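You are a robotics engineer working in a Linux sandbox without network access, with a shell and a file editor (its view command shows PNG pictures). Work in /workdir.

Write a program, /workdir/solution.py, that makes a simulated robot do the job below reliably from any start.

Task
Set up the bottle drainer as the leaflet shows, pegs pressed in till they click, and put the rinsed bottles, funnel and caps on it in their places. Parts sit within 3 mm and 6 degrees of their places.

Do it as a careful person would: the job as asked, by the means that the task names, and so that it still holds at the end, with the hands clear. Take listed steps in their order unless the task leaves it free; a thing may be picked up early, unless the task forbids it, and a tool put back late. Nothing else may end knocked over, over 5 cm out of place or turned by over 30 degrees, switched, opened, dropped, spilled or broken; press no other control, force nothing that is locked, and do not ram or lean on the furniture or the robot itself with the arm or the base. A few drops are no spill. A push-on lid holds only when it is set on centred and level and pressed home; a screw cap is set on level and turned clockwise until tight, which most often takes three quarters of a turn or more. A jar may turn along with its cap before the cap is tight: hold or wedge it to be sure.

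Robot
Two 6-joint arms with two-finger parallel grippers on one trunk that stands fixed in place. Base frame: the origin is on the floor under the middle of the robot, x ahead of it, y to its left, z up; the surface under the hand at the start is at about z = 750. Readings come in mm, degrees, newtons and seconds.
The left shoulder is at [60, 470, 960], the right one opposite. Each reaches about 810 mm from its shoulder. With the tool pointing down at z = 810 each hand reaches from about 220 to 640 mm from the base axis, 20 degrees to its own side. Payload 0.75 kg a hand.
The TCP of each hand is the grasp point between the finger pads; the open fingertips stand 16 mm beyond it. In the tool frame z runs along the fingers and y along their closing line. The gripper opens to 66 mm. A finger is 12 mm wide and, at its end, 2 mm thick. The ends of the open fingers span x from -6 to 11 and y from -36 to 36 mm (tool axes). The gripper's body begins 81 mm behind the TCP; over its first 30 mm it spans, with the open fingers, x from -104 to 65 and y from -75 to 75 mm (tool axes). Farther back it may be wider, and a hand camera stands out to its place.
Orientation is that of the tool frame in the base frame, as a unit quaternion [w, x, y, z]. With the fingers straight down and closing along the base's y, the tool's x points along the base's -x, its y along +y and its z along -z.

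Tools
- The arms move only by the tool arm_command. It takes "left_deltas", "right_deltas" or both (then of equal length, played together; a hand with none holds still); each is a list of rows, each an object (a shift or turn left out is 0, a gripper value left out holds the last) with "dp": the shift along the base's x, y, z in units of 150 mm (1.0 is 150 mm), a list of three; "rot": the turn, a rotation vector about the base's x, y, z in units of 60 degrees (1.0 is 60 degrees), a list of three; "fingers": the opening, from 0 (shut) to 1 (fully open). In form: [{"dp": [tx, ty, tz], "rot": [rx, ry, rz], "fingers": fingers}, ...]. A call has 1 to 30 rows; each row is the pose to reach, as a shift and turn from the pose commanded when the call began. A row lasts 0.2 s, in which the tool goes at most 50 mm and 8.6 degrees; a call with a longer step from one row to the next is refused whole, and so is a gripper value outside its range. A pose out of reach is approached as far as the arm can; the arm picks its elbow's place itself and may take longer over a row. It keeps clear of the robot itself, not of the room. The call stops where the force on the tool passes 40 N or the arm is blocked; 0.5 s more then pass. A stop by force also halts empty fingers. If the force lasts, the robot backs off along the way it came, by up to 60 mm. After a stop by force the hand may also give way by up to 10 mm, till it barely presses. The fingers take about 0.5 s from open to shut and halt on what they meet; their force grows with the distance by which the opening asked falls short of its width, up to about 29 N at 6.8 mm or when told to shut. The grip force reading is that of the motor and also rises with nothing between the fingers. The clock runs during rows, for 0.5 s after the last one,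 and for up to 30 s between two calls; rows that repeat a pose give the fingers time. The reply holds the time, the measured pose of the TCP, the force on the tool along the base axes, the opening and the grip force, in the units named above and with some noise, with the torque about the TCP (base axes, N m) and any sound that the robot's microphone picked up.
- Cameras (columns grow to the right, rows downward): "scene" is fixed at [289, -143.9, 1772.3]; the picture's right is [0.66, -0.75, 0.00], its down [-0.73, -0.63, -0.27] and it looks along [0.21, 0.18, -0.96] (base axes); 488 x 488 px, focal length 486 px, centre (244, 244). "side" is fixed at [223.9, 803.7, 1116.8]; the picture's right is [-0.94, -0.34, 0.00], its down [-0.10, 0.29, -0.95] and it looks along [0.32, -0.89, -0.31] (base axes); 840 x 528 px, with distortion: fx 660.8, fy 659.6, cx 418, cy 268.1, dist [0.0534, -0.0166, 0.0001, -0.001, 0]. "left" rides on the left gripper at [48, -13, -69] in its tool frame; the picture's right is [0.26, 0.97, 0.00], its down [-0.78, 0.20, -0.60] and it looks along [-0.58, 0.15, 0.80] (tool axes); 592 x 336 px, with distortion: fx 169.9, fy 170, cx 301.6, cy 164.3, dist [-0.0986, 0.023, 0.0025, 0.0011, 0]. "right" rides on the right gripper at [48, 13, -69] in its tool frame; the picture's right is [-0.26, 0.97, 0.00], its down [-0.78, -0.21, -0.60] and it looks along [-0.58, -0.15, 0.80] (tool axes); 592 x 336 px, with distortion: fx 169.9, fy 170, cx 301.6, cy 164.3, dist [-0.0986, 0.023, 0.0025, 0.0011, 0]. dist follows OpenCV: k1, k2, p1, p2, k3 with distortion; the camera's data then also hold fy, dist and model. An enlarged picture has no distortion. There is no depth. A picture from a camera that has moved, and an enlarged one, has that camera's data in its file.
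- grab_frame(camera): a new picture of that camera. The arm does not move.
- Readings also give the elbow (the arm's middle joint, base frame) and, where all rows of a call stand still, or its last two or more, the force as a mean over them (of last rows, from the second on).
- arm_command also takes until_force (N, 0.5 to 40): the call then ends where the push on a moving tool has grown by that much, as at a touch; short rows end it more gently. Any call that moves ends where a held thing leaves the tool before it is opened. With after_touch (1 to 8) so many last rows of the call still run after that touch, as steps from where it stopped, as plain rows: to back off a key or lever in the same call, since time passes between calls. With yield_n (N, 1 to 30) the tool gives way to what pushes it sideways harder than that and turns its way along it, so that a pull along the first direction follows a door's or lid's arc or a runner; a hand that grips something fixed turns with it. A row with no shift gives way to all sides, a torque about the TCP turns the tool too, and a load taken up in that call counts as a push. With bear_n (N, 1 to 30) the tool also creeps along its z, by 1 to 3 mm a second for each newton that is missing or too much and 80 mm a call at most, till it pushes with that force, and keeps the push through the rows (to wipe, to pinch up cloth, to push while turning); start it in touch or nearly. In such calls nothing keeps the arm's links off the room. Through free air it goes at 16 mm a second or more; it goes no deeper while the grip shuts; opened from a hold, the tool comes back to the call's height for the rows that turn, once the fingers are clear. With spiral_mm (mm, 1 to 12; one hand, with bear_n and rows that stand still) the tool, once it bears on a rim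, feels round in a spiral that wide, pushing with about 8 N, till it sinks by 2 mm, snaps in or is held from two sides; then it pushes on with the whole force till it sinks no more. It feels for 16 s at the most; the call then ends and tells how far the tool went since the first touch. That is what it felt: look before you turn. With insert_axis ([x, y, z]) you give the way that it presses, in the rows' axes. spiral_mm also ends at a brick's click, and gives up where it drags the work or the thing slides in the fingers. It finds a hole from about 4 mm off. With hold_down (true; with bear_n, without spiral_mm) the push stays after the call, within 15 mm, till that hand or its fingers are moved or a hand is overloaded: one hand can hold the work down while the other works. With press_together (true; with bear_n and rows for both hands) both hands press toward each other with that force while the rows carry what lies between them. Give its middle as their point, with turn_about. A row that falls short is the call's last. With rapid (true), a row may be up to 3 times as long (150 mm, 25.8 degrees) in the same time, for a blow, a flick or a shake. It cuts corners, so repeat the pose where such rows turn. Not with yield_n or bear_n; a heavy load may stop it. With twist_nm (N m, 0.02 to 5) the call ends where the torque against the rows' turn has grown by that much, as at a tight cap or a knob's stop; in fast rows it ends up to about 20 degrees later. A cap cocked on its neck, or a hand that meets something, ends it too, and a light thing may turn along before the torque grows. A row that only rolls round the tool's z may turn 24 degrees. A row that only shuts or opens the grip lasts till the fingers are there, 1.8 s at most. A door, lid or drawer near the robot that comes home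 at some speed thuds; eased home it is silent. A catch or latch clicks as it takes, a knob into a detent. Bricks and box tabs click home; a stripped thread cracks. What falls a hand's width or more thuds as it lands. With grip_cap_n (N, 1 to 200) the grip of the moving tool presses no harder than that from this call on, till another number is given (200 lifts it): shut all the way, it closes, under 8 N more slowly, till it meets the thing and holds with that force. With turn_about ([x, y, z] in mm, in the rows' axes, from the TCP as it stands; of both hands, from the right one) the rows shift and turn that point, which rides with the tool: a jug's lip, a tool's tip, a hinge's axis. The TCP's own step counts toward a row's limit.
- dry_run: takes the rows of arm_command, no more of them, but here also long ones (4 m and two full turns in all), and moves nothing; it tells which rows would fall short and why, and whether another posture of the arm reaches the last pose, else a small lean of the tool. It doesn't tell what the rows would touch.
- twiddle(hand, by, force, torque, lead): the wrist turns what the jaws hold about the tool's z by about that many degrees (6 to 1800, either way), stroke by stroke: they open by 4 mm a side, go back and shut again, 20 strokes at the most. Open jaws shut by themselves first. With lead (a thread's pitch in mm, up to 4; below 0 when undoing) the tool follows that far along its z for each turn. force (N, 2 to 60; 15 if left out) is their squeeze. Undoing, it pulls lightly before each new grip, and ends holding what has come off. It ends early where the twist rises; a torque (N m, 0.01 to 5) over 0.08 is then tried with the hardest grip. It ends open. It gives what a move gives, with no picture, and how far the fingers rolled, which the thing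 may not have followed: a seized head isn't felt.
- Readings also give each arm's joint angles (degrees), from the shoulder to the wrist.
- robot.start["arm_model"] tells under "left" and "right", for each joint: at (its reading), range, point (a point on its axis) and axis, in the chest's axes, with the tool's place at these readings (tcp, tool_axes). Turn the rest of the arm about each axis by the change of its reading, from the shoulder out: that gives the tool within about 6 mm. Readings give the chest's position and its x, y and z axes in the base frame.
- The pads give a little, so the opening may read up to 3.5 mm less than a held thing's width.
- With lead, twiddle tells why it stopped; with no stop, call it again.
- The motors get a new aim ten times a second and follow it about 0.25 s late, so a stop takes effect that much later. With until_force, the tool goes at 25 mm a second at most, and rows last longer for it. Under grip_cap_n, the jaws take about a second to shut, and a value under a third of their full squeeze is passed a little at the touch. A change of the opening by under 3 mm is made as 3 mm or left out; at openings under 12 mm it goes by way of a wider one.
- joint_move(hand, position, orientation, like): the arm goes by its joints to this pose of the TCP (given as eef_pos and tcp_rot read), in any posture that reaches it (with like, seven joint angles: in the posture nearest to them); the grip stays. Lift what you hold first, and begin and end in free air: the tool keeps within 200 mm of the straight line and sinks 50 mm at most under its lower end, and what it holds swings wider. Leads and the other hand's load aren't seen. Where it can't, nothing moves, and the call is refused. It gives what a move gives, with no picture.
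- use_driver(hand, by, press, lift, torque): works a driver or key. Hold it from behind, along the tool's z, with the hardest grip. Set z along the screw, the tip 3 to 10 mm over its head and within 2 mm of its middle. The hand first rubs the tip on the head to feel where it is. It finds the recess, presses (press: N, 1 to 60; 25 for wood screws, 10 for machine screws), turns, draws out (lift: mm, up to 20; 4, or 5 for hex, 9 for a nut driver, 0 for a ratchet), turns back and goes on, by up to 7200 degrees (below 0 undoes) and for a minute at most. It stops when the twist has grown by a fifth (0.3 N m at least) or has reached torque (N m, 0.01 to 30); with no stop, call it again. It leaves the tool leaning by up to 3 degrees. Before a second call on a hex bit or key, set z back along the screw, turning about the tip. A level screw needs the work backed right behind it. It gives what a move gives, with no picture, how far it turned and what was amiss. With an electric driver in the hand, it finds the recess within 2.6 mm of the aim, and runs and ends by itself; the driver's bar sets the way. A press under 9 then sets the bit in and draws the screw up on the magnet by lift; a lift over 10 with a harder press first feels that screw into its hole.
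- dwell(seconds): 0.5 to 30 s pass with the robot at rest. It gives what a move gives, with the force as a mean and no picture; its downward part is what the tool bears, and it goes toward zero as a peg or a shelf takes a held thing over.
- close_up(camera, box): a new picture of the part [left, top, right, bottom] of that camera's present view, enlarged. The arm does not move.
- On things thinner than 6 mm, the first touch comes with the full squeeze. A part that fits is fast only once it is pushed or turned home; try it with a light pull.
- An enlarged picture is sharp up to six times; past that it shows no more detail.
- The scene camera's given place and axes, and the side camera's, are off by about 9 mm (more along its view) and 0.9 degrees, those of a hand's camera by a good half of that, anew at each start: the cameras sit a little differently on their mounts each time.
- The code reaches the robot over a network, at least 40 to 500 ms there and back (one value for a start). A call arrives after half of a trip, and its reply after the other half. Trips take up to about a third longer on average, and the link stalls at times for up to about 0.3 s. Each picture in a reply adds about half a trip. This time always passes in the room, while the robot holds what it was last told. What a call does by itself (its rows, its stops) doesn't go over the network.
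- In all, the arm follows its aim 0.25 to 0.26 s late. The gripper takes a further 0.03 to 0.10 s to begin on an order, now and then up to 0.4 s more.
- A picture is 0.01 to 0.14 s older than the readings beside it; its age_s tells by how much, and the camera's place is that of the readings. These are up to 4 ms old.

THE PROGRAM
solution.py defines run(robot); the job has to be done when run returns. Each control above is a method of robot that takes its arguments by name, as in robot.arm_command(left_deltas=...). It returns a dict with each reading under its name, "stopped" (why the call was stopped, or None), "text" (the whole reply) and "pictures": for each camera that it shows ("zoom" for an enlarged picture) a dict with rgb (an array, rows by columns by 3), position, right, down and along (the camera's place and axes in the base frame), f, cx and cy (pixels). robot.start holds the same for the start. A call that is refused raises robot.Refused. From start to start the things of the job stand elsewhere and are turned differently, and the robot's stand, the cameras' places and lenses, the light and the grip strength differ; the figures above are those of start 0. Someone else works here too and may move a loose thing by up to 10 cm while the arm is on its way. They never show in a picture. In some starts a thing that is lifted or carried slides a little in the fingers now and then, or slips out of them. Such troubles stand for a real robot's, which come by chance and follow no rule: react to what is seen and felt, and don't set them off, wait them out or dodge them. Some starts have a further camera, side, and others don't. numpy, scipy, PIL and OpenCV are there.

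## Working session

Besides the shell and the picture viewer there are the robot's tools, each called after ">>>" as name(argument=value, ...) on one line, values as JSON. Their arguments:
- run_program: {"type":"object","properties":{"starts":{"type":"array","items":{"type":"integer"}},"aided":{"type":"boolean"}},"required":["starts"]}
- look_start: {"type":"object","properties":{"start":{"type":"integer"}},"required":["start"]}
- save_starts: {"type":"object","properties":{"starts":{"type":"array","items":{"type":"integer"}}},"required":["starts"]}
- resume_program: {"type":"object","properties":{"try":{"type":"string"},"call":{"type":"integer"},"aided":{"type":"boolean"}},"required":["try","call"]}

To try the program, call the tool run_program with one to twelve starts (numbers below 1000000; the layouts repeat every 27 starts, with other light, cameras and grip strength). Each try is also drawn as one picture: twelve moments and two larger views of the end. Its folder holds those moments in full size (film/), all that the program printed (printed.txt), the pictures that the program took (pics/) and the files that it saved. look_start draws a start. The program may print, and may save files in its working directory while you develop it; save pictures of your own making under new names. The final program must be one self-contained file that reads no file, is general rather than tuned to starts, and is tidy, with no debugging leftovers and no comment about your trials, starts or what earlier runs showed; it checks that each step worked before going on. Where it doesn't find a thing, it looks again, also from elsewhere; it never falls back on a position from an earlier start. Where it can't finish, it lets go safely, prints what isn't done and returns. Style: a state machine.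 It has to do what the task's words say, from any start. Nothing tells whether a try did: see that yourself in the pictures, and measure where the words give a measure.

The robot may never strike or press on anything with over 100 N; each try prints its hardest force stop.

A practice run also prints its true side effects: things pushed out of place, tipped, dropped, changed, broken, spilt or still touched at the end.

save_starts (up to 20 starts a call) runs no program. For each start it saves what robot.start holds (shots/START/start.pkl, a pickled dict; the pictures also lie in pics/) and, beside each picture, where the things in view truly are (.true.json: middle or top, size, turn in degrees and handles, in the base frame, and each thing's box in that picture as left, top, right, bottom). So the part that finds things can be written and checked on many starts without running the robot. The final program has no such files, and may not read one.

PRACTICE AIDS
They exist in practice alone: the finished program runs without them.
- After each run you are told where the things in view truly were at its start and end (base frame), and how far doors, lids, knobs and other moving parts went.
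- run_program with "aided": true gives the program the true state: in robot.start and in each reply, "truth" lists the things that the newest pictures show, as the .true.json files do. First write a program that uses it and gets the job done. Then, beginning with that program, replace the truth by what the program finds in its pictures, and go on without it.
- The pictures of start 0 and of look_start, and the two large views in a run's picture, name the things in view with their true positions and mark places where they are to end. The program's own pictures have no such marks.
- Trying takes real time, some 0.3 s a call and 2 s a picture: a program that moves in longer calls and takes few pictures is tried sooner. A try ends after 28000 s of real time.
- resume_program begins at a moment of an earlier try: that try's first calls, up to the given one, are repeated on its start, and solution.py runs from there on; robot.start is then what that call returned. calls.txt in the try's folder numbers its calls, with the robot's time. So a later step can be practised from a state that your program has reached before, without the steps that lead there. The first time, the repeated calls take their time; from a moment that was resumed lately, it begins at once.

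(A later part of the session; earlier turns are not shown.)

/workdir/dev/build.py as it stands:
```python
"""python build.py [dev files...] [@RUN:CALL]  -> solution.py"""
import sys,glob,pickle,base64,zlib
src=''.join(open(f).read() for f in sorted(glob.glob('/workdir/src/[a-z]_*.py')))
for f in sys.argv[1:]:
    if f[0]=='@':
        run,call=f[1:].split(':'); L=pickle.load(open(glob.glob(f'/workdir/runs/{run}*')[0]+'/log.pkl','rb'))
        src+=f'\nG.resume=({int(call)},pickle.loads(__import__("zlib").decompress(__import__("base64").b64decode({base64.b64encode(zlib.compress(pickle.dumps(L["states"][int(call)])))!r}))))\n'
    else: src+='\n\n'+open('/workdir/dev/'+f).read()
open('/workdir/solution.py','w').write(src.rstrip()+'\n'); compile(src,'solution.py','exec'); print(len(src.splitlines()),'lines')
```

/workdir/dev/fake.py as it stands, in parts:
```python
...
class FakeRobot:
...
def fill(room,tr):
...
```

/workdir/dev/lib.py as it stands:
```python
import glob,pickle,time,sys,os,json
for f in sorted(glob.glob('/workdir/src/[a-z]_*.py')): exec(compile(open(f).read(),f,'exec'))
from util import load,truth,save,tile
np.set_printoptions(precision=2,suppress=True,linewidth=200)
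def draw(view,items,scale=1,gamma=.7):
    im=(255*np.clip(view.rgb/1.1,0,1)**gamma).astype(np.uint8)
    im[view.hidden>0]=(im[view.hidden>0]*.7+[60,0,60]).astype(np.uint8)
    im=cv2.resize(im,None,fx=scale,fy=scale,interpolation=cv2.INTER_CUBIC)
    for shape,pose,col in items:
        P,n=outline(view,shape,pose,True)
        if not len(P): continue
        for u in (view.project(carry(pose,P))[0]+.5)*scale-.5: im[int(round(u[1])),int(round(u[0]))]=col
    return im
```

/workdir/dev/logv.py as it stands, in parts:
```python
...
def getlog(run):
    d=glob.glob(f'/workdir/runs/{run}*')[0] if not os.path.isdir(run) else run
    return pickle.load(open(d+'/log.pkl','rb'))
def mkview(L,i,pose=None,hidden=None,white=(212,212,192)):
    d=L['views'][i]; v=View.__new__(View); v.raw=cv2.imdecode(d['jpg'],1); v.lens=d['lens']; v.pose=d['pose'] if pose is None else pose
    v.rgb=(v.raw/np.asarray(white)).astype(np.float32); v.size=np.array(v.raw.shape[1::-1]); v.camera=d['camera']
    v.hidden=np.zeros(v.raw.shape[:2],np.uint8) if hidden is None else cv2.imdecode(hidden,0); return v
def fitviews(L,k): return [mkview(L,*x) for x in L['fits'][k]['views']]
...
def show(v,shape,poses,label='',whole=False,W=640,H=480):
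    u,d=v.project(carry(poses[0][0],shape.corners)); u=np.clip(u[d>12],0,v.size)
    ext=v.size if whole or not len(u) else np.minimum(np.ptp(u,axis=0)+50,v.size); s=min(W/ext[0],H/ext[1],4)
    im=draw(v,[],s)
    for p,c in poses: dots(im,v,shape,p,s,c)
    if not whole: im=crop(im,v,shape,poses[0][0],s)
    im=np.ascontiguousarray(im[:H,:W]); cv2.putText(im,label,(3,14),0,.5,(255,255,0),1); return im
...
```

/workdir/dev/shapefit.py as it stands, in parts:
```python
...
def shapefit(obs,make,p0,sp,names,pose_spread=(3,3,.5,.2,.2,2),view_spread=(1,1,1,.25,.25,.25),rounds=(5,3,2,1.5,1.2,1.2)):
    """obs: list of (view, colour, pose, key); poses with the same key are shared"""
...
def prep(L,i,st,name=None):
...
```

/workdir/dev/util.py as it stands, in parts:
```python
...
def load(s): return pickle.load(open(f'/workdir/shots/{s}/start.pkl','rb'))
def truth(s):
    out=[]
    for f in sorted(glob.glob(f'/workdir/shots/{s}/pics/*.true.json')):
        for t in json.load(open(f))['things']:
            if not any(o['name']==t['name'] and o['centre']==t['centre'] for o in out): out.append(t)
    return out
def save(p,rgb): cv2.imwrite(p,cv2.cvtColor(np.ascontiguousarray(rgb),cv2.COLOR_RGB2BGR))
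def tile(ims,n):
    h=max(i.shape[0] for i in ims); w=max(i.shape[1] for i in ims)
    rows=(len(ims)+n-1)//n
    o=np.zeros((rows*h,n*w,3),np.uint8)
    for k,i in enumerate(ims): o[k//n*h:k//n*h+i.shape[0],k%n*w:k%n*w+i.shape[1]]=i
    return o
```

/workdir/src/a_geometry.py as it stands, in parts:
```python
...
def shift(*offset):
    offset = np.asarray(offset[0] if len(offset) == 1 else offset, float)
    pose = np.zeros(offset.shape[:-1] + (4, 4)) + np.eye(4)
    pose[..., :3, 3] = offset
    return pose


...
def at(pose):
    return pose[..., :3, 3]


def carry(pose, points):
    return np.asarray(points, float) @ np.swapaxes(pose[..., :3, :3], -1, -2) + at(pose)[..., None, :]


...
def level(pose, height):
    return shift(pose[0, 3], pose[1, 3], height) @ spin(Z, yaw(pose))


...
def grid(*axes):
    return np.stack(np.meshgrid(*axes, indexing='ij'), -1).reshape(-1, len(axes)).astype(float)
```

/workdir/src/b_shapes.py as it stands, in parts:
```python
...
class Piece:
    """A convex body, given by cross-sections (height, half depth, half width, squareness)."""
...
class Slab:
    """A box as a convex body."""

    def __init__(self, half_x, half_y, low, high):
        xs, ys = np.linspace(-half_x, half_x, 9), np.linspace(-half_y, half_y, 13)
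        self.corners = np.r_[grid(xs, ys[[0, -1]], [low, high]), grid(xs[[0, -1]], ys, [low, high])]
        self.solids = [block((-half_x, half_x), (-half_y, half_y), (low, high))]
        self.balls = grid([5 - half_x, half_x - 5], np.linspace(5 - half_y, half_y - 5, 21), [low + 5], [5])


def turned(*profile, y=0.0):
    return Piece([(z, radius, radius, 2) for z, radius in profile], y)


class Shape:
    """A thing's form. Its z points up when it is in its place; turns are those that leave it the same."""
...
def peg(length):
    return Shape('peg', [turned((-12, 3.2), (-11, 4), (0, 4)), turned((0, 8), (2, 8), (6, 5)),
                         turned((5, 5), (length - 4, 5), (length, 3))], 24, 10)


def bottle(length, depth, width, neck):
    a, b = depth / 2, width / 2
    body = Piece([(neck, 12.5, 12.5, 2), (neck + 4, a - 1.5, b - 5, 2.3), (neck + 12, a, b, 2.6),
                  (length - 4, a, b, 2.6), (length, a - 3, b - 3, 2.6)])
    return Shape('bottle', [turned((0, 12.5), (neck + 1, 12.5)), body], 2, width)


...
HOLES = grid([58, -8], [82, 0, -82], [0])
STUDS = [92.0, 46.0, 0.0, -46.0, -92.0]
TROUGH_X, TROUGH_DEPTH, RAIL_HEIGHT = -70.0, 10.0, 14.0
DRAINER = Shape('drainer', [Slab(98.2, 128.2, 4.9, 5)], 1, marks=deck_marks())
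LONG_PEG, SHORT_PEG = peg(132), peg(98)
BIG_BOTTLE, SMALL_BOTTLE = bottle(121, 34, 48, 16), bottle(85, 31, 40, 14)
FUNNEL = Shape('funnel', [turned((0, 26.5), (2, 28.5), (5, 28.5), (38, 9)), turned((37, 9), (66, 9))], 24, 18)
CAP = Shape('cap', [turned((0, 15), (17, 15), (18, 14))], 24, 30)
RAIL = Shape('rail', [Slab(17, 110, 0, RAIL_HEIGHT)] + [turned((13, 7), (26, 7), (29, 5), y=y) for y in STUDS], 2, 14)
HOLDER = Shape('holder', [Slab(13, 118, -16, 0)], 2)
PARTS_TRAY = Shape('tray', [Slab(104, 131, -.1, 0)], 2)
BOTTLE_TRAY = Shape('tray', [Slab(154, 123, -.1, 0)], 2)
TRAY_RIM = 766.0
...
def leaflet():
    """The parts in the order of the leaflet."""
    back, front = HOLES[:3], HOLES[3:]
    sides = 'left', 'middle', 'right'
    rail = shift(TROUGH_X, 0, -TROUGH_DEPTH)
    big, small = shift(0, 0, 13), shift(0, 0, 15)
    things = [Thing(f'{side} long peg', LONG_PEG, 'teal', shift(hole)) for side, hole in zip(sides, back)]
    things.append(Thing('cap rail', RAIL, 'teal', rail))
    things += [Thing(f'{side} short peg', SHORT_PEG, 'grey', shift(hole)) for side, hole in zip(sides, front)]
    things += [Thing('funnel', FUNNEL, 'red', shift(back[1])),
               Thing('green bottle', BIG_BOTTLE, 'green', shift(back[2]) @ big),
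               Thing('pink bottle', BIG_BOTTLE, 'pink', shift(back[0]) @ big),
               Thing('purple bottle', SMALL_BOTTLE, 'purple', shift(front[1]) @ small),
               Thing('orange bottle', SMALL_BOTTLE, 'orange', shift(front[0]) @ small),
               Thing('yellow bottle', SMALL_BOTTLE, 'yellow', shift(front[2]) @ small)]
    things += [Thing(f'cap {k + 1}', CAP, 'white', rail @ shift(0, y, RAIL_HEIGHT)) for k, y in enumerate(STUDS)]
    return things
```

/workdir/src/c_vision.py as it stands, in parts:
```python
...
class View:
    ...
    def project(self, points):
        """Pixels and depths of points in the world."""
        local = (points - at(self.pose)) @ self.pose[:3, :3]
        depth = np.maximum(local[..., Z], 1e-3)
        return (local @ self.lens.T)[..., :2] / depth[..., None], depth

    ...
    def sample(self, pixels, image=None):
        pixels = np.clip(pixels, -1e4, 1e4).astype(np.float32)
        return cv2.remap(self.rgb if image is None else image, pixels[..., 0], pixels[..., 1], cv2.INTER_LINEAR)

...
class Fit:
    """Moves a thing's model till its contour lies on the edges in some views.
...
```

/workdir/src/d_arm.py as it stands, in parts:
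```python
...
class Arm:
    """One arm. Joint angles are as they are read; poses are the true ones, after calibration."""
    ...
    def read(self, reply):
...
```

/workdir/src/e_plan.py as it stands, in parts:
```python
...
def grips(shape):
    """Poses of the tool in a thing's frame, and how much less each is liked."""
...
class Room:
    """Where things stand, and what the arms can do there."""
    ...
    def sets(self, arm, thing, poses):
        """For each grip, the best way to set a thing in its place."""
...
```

View /workdir/v/log.png

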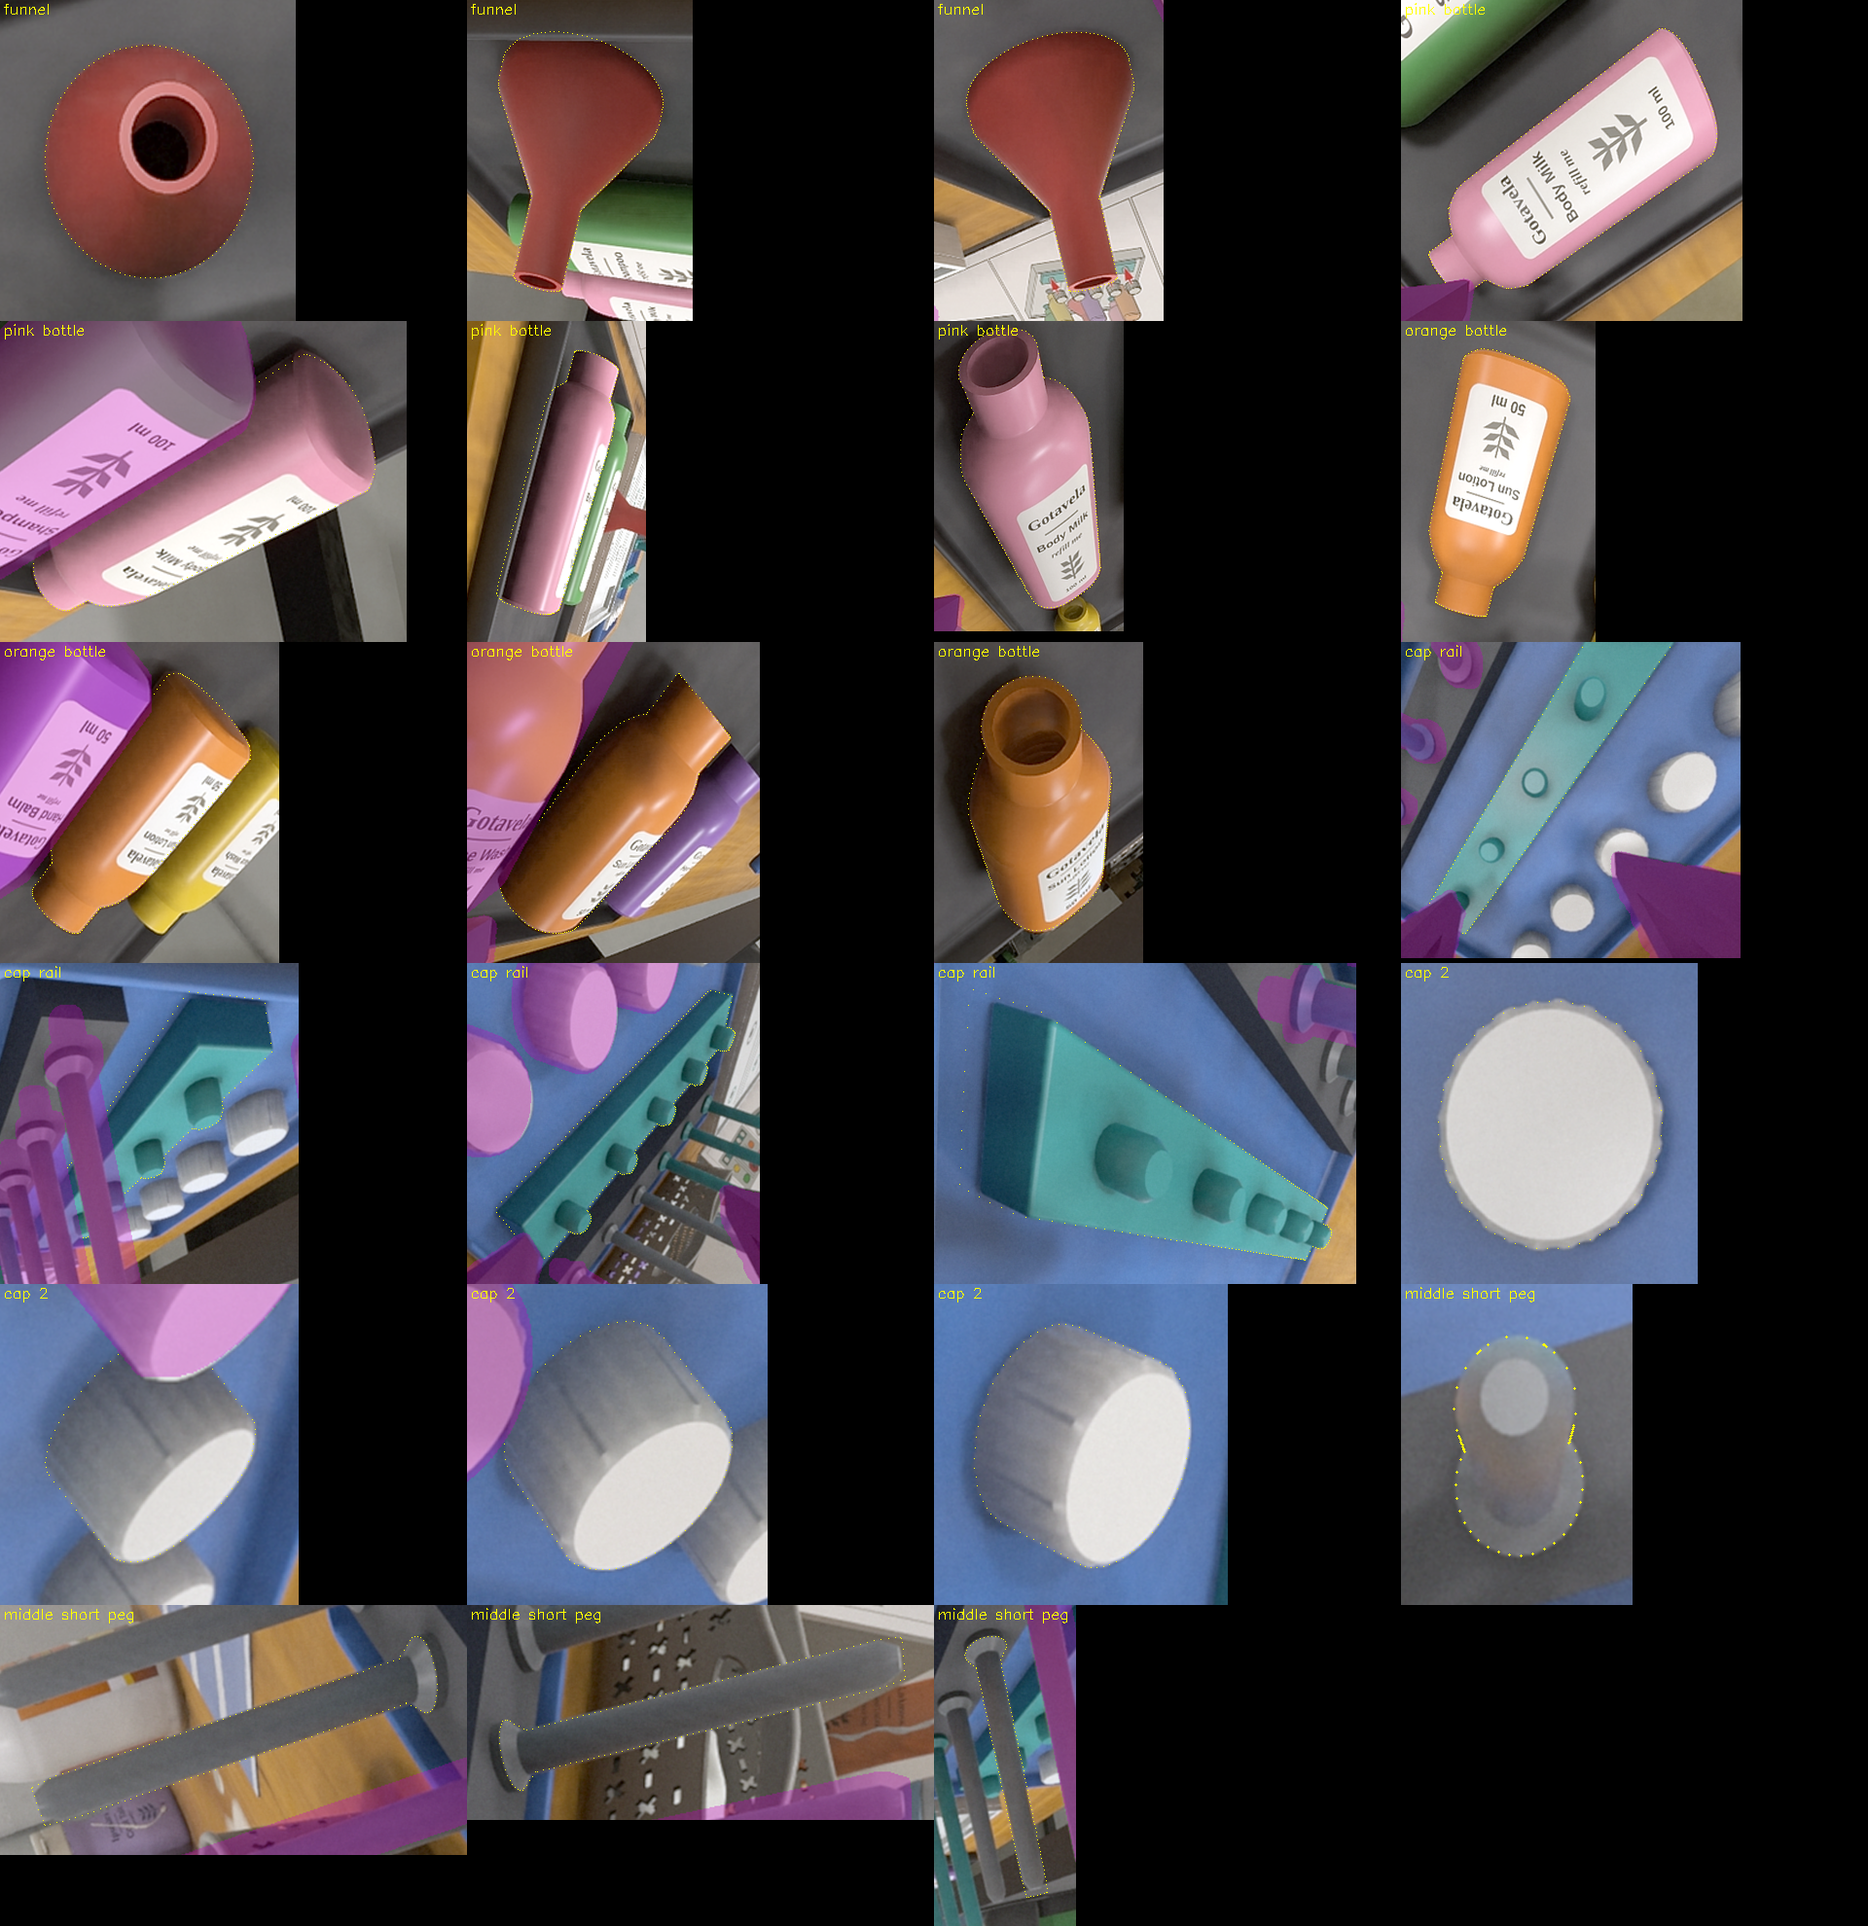

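```bash
cd /workdir/dev; cat > sf2.py <<'EOF'
from shapefit import *
L=getlog('015_start13'); st=list(L['states'].values())[-1]; P=lambda n: st['things'][n][0]; ims=[]
mk=lambda a,b,h,r,top,pitch,c:Shape('rail',[Slab(a,b,0,h)]+[turned((h-1,r),(top-3,r),(top,r-c),y=pitch*k) for k in range(-2,3)],2,14)
p=level(P('cap rail'),754)@shift(1,1,0)
obs=[(prep(L,i,st,'cap rail'),'teal',p,0) for i in (12,13,14,15)]
sh,Q=shapefit(obs,mk,[17,108,16,7,29,44,1.5],[1,3,3,1,2,1,1],'a b h r top pitch c',rounds=(8,8,6,6,4,3,2,1.5,1.2),view_spread=(.6,.6,.6,.2,.2,.2))
for o,q in zip(obs,Q): ims.append(show(o[0],sh,[(q,(255,255,0))],'rail',False,480,330))
L=getlog('014_start13'); st=L['states'][57]; f=L['fits'][85]; F=L['fits'][89]
W=lambda i: st['white'][L['views'][i]['camera']]
obs=[(mkview(L,20,white=W(20)),'teal',f['pose'],0),(fitviews(L,85)[0],'teal',f['pose'],0),(fitviews(L,85)[1],'teal',f['pose'],0)]
mk=lambda r,top,c,rt,rc,h1,h2,rs,ls,lc,r0:Shape('peg',[turned((-ls,r0),(lc-ls,rs),(0,rs)),turned((0,rc),(h1,rc),(h2,r)),turned((h2-1,r),(top-c,r),(top,rt))],24,10)
obs+=[(fitviews(L,89)[0],'teal',F['pose'],1),(fitviews(L,90)[0],'teal',L['fits'][90]['pose'],2),(fitviews(L,82)[0],'teal',L['fits'][82]['pose'],3)]
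sh,Q=shapefit(obs,mk,[5,132,5,3,8,2,6,4,12,3,2.5],[.3,1,2,1,1,1,1,.5,1,1,1],'r top c rt rc h1 h2 rs ls lc r0',pose_spread=(2,2,2,1,1,1),rounds=(3,2,1.5,1,.8,.8))
for o,q in zip(obs,Q): ims.append(show(o[0],sh,[(q,(255,255,0))],'peg',o[0] is obs[0][0],480,330))
save('/workdir/v/log.png',tile(ims,4))
EOF
python sf2.py
```

```text
a=16.6±0.1 b=109.6±0.4 h=16.7±0.6 r=7.1±0.1 top=29.7±0.6 pitch=44.4±0.2 c=2.0±0.1 | rms 0.08230627718518842
 pose [array([ 0.92,  2.65, -0.15, -0.03,  0.06,  0.14])]
 views [0.5  1.22 1.72 0.15 0.17 0.26]
r=4.6±0.0 top=132.2±0.4 c=4.5±0.2 rt=2.7±0.1 rc=8.0±0.1 h1=3.3±0.1 h2=6.6±0.2 rs=3.8±0.0 ls=12.0±0.2 lc=2.2±0.3 r0=2.8±0.2 | rms 0.12123547419339623
 pose [array([ 1.26, -0.23, -1.  ,  0.15, -0.12,  0.08]), array([ 3.83,  4.86,  0.96, -0.8 ,  0.23, -0.1 ]), array([-0.83,  1.15,  0.79,  0.93,  1.67,  0.04]), array([-1.06,  1.54,  1.66,  0.13,  1.96,  0.03])]
 views [0.86 1.73 1.26 0.12 0.22 0.07]
```

View /workdir/v/log.png

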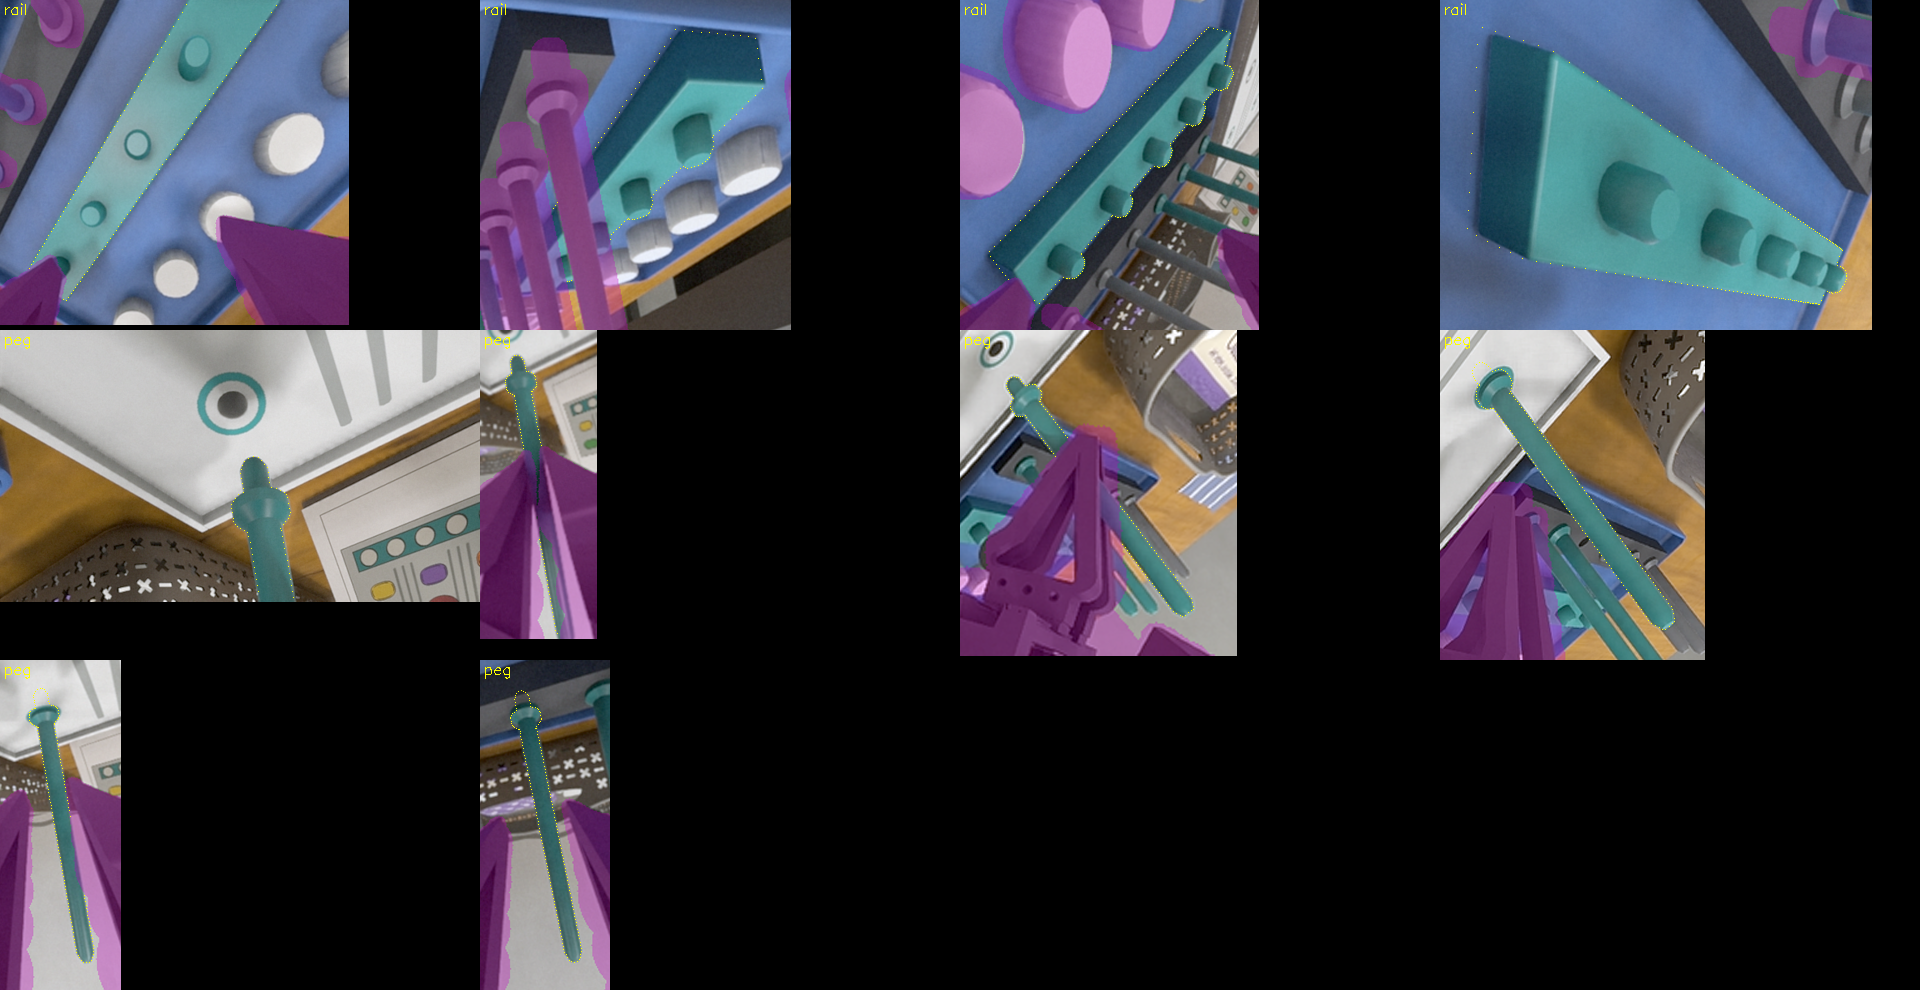

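```bash
cd /workdir/dev; cat > sf3.py <<'EOF'
from shapefit import *
L=getlog('015_start13'); st=list(L['states'].values())[-1]; P=lambda n: st['things'][n][0]; ims=[]
mk=lambda a,b,h,r,top,pitch,c:Shape('rail',[Slab(a,b,h-.1,h)]+[turned((h,r),(top-3,r),(top,r-c),y=pitch*k) for k in range(-2,3)],2,14)
p=level(P('cap rail'),754)@shift(1,2,0)
obs=[(prep(L,i,st,'cap rail'),'teal',p,0) for i in (12,13,14,15)]
sh,Q=shapefit(obs,mk,[16.7,108,16,7,29,44,2],[1,3,3,1,2,1,1],'a b h r top pitch c',rounds=(6,4,3,2,1.5,1.2),view_spread=(.6,.6,.6,.2,.2,.2))
for o,q in zip(obs,Q):
    im=show(o[0],sh,[(q,(255,255,0)),(q@shift(0,0,-15.5),(255,0,0))],'rail',True,640,370); ims.append(im)
for i in (24,26,27):
    v=prep(L,i,st); f=Fit([v],DRAINER,'white',st['deck'],[3,3,2,.5,.5,1],st['deck'],4); print(i,f.support,f.step)
    im=draw(v,[],2)
    for z,c in((0,(255,0,0)),(-6,(0,160,0)),(-8,(0,0,255))):
        u=v.project(carry(f.pose,np.array([[-87.5,-110.5,z],[-52.5,-110.5,z],[-52.5,110.5,z],[-87.5,110.5,z]])))[0]
        for a,b in zip(u,np.roll(u,1,0)):
            for t in np.linspace(0,1,40): cv2.circle(im,tuple(((a+(b-a)*t+.5)*2-.5).round().astype(int).tolist()),1,c,-1)
    save(f'/workdir/v/tr{i}.png',im)
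save('/workdir/v/log.png',np.concatenate([tile(ims,2)[:,:1184]]+[cv2.imread(f'/workdir/v/tr{i}.png')[...,::-1] for i in(26,)]))
EOF
python sf3.py
```

```text
a=16.8±0.0 b=109.7±0.2 h=16.0±0.6 r=7.0±0.1 top=29.4±0.6 pitch=43.8±0.1 c=2.0±0.1 | rms 0.0726011973021847
 pose [array([ 0.55, -0.43, -0.5 , -0.08, -0.28,  0.02])]
 views [0.47 1.16 2.45 0.15 0.41 0.16]
24 1.0 [-0.48 -0.16 -0.03  0.05 -0.02  0.01]
26 1.0 [ 0.15 -0.27  0.16 -0.09  0.01  0.03]
27 0.9685185185185186 [-0.04  0.1  -0.   -0.02 -0.08  0.  ]
```

View /workdir/v/log.png

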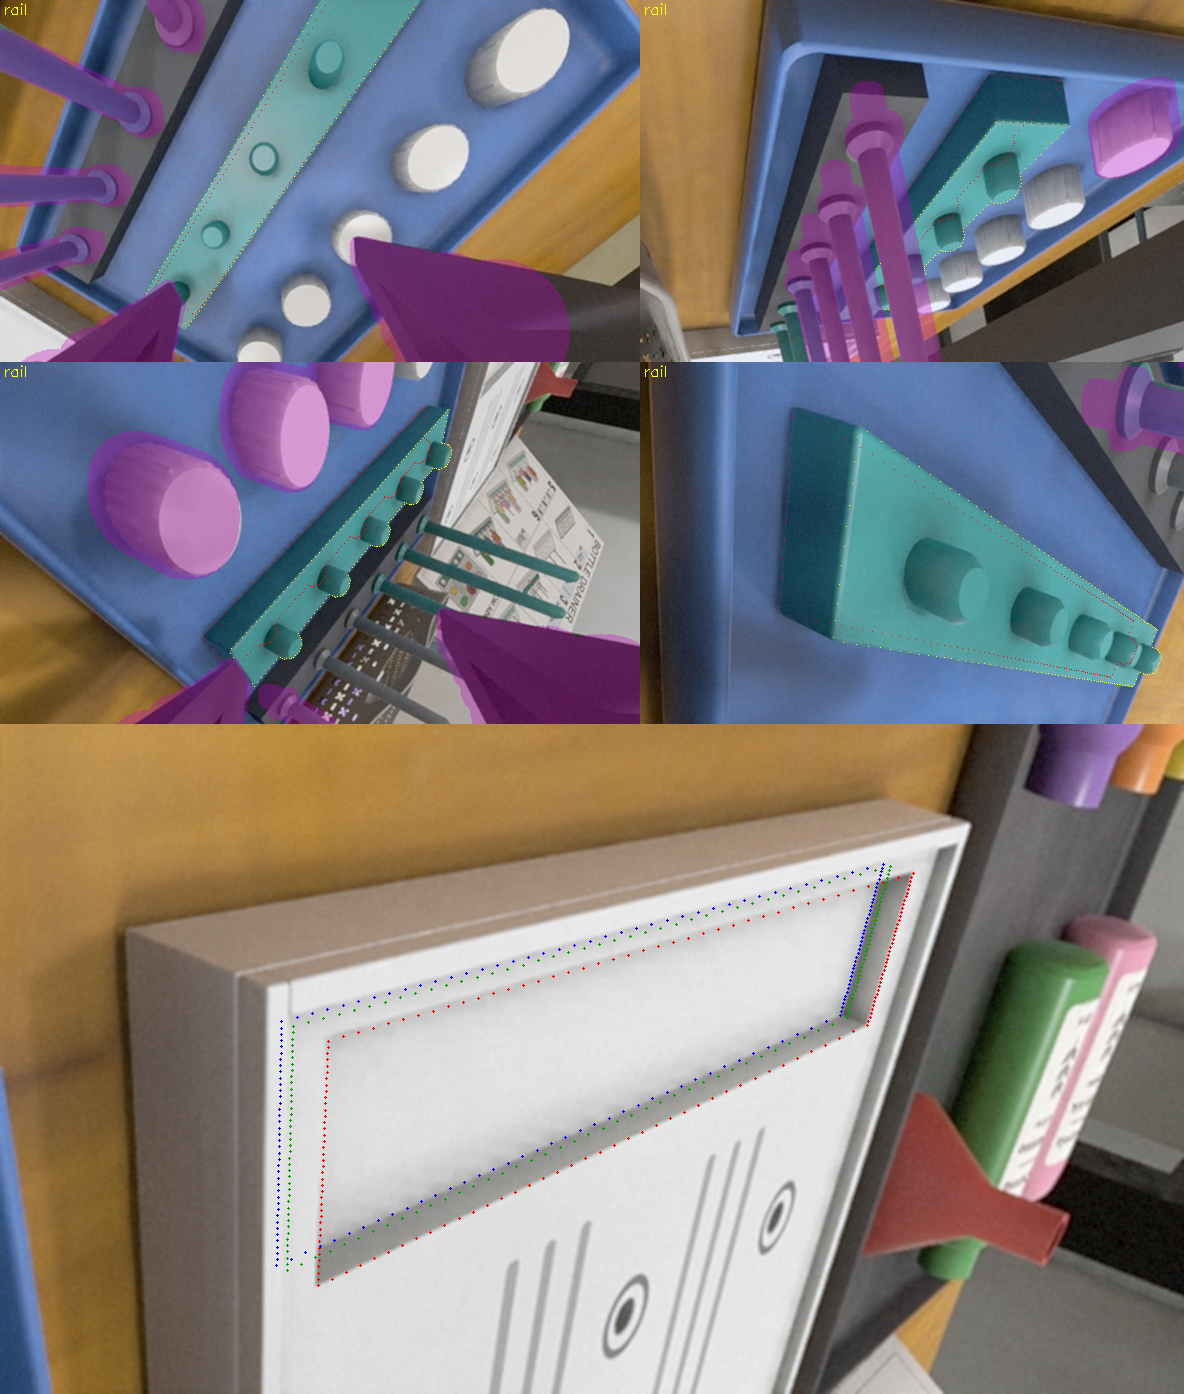

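```bash
cd /workdir; python - <<'EOF'
p='src/b_shapes.py'; s=open(p).read()
s=s.replace('''    """A box as a convex body."""

    def __init__(self, half_x, half_y, low, high):
        xs, ys = np.linspace(-half_x, half_x, 9), np.linspace(-half_y, half_y, 13)
        self.corners = np.r_[grid(xs, ys[[0, -1]], [low, high]), grid(xs[[0, -1]], ys, [low, high])]
''','''    """A box, which is recognised by its top face."""

    def __init__(self, half_x, half_y, low, high):
        xs, ys = np.linspace(-half_x, half_x, 9), np.linspace(-half_y, half_y, 13)
        self.corners = np.r_[grid(xs, ys[[0, -1]], [high]), grid(xs[[0, -1]], ys, [high])]
''')
s=s.replace('''    return Shape('peg', [turned((-12, 3.2), (-11, 4), (0, 4)), turned((0, 8), (2, 8), (6, 5)),
                         turned((5, 5), (length - 4, 5), (length, 3))], 24, 10)''','''    return Shape('peg', [turned((-12, 2.8), (-10, 3.9), (0, 3.9)), turned((0, 8), (3, 8), (6.5, 4.6)),
                         turned((6, 4.6), (length - 4.5, 4.6), (length, 2.7))], 24, 9)''')
s=s.replace('''def bottle(length, depth, width, neck):
    a, b = depth / 2, width / 2
    body = Piece([(neck, 12.5, 12.5, 2), (neck + 4, a - 1.5, b - 5, 2.3), (neck + 12, a, b, 2.6),
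                  (length - 4, a, b, 2.6), (length, a - 3, b - 3, 2.6)])
    return Shape('bottle', [turned((0, 12.5), (neck + 1, 12.5)), body], 2, width)''','''def bottle(length, depth, width):
    a, b = depth / 2, width / 2
    body = Piece([(12.4, 11.5, 11.5, 2), (18.7, a - 1, b - 3.6, 2.3), (27, a, b, 2.55),
                  (length - 2, a, b, 2.55), (length, a - 2, b - 2, 2.55)])
    return Shape('bottle', [turned((0, 11.5), (13, 11.5)), body], 2, width)''')
s=s.replace("STUDS = [92.0, 46.0, 0.0, -46.0, -92.0]","STUDS = [88.0, 44.0, 0.0, -44.0, -88.0]")
s=s.replace("-70.0, 10.0, 14.0","-70.0, 8.0, 16.0")
s=s.replace("Slab(98.2, 128.2, 4.9, 5)","Slab(98.2, 128.2, 0, 5)")
s=s.replace("peg(132), peg(98)","peg(132), peg(96)")
s=s.replace("bottle(121, 34, 48, 16), bottle(85, 31, 40, 14)","bottle(121, 34.4, 48), bottle(85, 31.4, 40)")
s=s.replace("turned((0, 26.5), (2, 28.5), (5, 28.5), (38, 9)), turned((37, 9), (66, 9))","turned((0, 28.5), (6, 28.5), (38, 9)), turned((37, 9), (66, 9))")
s=s.replace("turned((0, 15), (17, 15), (18, 14))], 24, 30","turned((0, 14.7), (16.5, 14.7), (18, 13.3))], 24, 29.5")
s=s.replace("[Slab(17, 110, 0, RAIL_HEIGHT)] + [turned((13, 7), (26, 7), (29, 5), y=y) for y in STUDS]","[Slab(16.8, 109.8, 0, RAIL_HEIGHT)] + [turned((16, 7), (26, 7), (29, 5), y=y) for y in STUDS]")
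s=s.replace("Slab(104, 131, -.1, 0)","Slab(104, 131, -12, 0)").replace("Slab(154, 123, -.1, 0)","Slab(154, 123, -12, 0)")
s=s.replace("big, small = shift(0, 0, 13), shift(0, 0, 15)","big, small = shift(0, 0, 13), shift(0, 0, 13)")
open(p,'w').write(s)
EOF
cd dev; cat > t6.py <<'EOF'
from fake import *
for s in map(int,sys.argv[1:]):
    st=load(s); room=Room(leaflet()); fill(room,truth(s)); R=FakeRobot(st); arms=[Arm(R,'right'),Arm(R,'left')]; out=[]
    for t in room.things:
        G,like=grips(t.shape)
        S=[(np.array([m.cost for m in room.sets(a,t,G)])+like).min() for a in arms]
        out.append('/'.join('-' if not np.isfinite(c) else '%.1f'%c for c in S)); t.seat=t.place
    print(s,at(room.deck)[:2],' '.join(out),flush=True)
EOF
time python t6.py 19 15 0 22 16 20 6 17 11 18 2
```

```text
19 [599. -36.] -/1.6 2.6/- 0.4/- 0.3/- 2.4/0.1 0.2/2.1 0.0/- 6.7/- 0.5/- -/- 0.3/- -/0.2 0.1/- 2.9/0.2 1.1/2.5 0.6/- 0.4/- 0.2/-
15 [ 591. -105.] 2.8/- 0.3/- 0.0/- 0.0/- 0.2/1.0 0.0/- 0.0/- 3.3/- 0.3/- -/- 0.1/- 1.0/- 0.1/- 0.7/0.5 0.4/- 0.3/- 0.4/- 0.2/-
0 [557.   4.] -/0.1 1.4/1.4 0.0/- 1.1/0.1 -/0.0 0.2/0.1 0.0/2.0 5.6/5.9 0.4/- -/0.3 1.6/0.2 -/0.1 0.1/- 4.1/0.2 1.6/0.6 0.7/1.4 0.4/2.6 0.2/4.8
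22 [557. -48.] -/0.5 0.4/- 0.0/- 0.0/- 0.5/0.0 0.0/1.1 0.0/- 3.8/- 0.2/- -/1.5 0.1/- 2.5/0.1 0.1/- 1.0/0.2 0.6/2.0 0.4/- 0.4/- 0.2/-
16 [513.  52.] -/0.0 1.5/0.1 0.1/1.3 2.2/0.0 -/0.0 0.2/0.0 0.0/0.0 5.7/2.0 0.6/- -/0.2 -/0.1 -/0.1 0.1/0.5 4.6/0.2 2.1/0.4 1.0/0.4 0.4/0.9 0.2/1.9
20 [ 519. -100.] 0.2/0.7 0.0/- 0.0/- 0.0/- 0.0/0.0 0.0/2.1 0.0/- 0.9/- 0.3/- 0.7/- 0.1/- 0.1/0.7 0.1/- 0.2/0.2 0.4/3.7 0.3/- 0.4/- 0.2/-
6 [ 508. -140.] 0.0/2.1 0.0/- 0.0/- 0.0/- 0.0/0.3 0.0/- 0.0/- 0.6/- 0.3/- 0.2/- 0.1/- 0.1/1.9 0.1/- 0.2/0.2 0.4/- 0.3/- 0.4/- 0.3/-
17 [501. -48.] 0.8/0.0 0.0/1.9 0.0/- 0.0/0.9 0.1/0.0 0.0/0.2 0.0/- 2.0/5.5 0.2/- -/0.3 0.1/1.3 0.8/0.1 0.1/- 0.4/0.2 0.4/1.1 0.3/2.2 0.4/6.9 0.3/-
11 [497. -40.] 0.8/0.0 0.0/1.5 0.0/- 0.0/1.5 0.0/0.0 0.0/0.2 0.0/- 1.9/4.9 0.3/- -/0.2 0.1/1.9 0.3/0.1 0.1/- 0.4/0.2 0.4/1.2 0.3/2.8 0.4/6.3 0.3/-
18 [ 395. -150.] 0.0/0.1 0.0/- 0.0/- 0.0/- 0.0/0.0 0.0/1.1 0.0/- 0.7/6.7 0.4/- 0.2/2.0 0.1/- 0.1/0.4 0.3/- 0.2/0.2 0.4/2.9 0.4/- 0.5/- 0.4/-
2 [395.  50.] 1.0/0.0 0.0/0.0 0.0/0.2 0.1/0.0 0.2/0.0 0.0/0.0 0.0/0.0 2.8/0.6 0.1/0.4 -/0.2 0.1/0.1 -/0.1 0.1/0.1 1.4/0.2 0.7/0.4 0.3/0.3 0.4/0.4 0.3/0.7
real	0m27.611s
user	0m27.325s
sys	0m0.204s
```

```bash
cd /workdir/dev; python logv.py 014_start13 F44 F21; python - <<'EOF'
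from logv import *
L=getlog('014_start13'); v=fitviews(L,44)[0]
save('/workdir/v/log.png',np.concatenate([cv2.imread('/workdir/v/log.png')[...,::-1][:,:1100],np.zeros((440,0,3),np.uint8)],1))
f=L['fits'][44]; p=L['states'][6]['things']['orange bottle'][0]@shift(0,75,0)
u=v.project(carry(p,[[15,15,50],[15,-15,50],[10,0,20],[0,0,5],[15,0,82]]))[0]
print(cv2.cvtColor(v.sample(u[None]),cv2.COLOR_RGB2HSV), v.sample(u[None],v.raw))
EOF
```

```text
26 views 91 fits
[[[45.5   0.52  0.66]
  [38.11  0.14  1.05]
  [46.45  0.7   1.01]
  [46.59  0.69  1.02]
  [46.27  0.7   0.86]]] [[[149 128  62]
  [235 219 175]
  [225 187  59]
  [229 190  62]
  [192 159  50]]]
```

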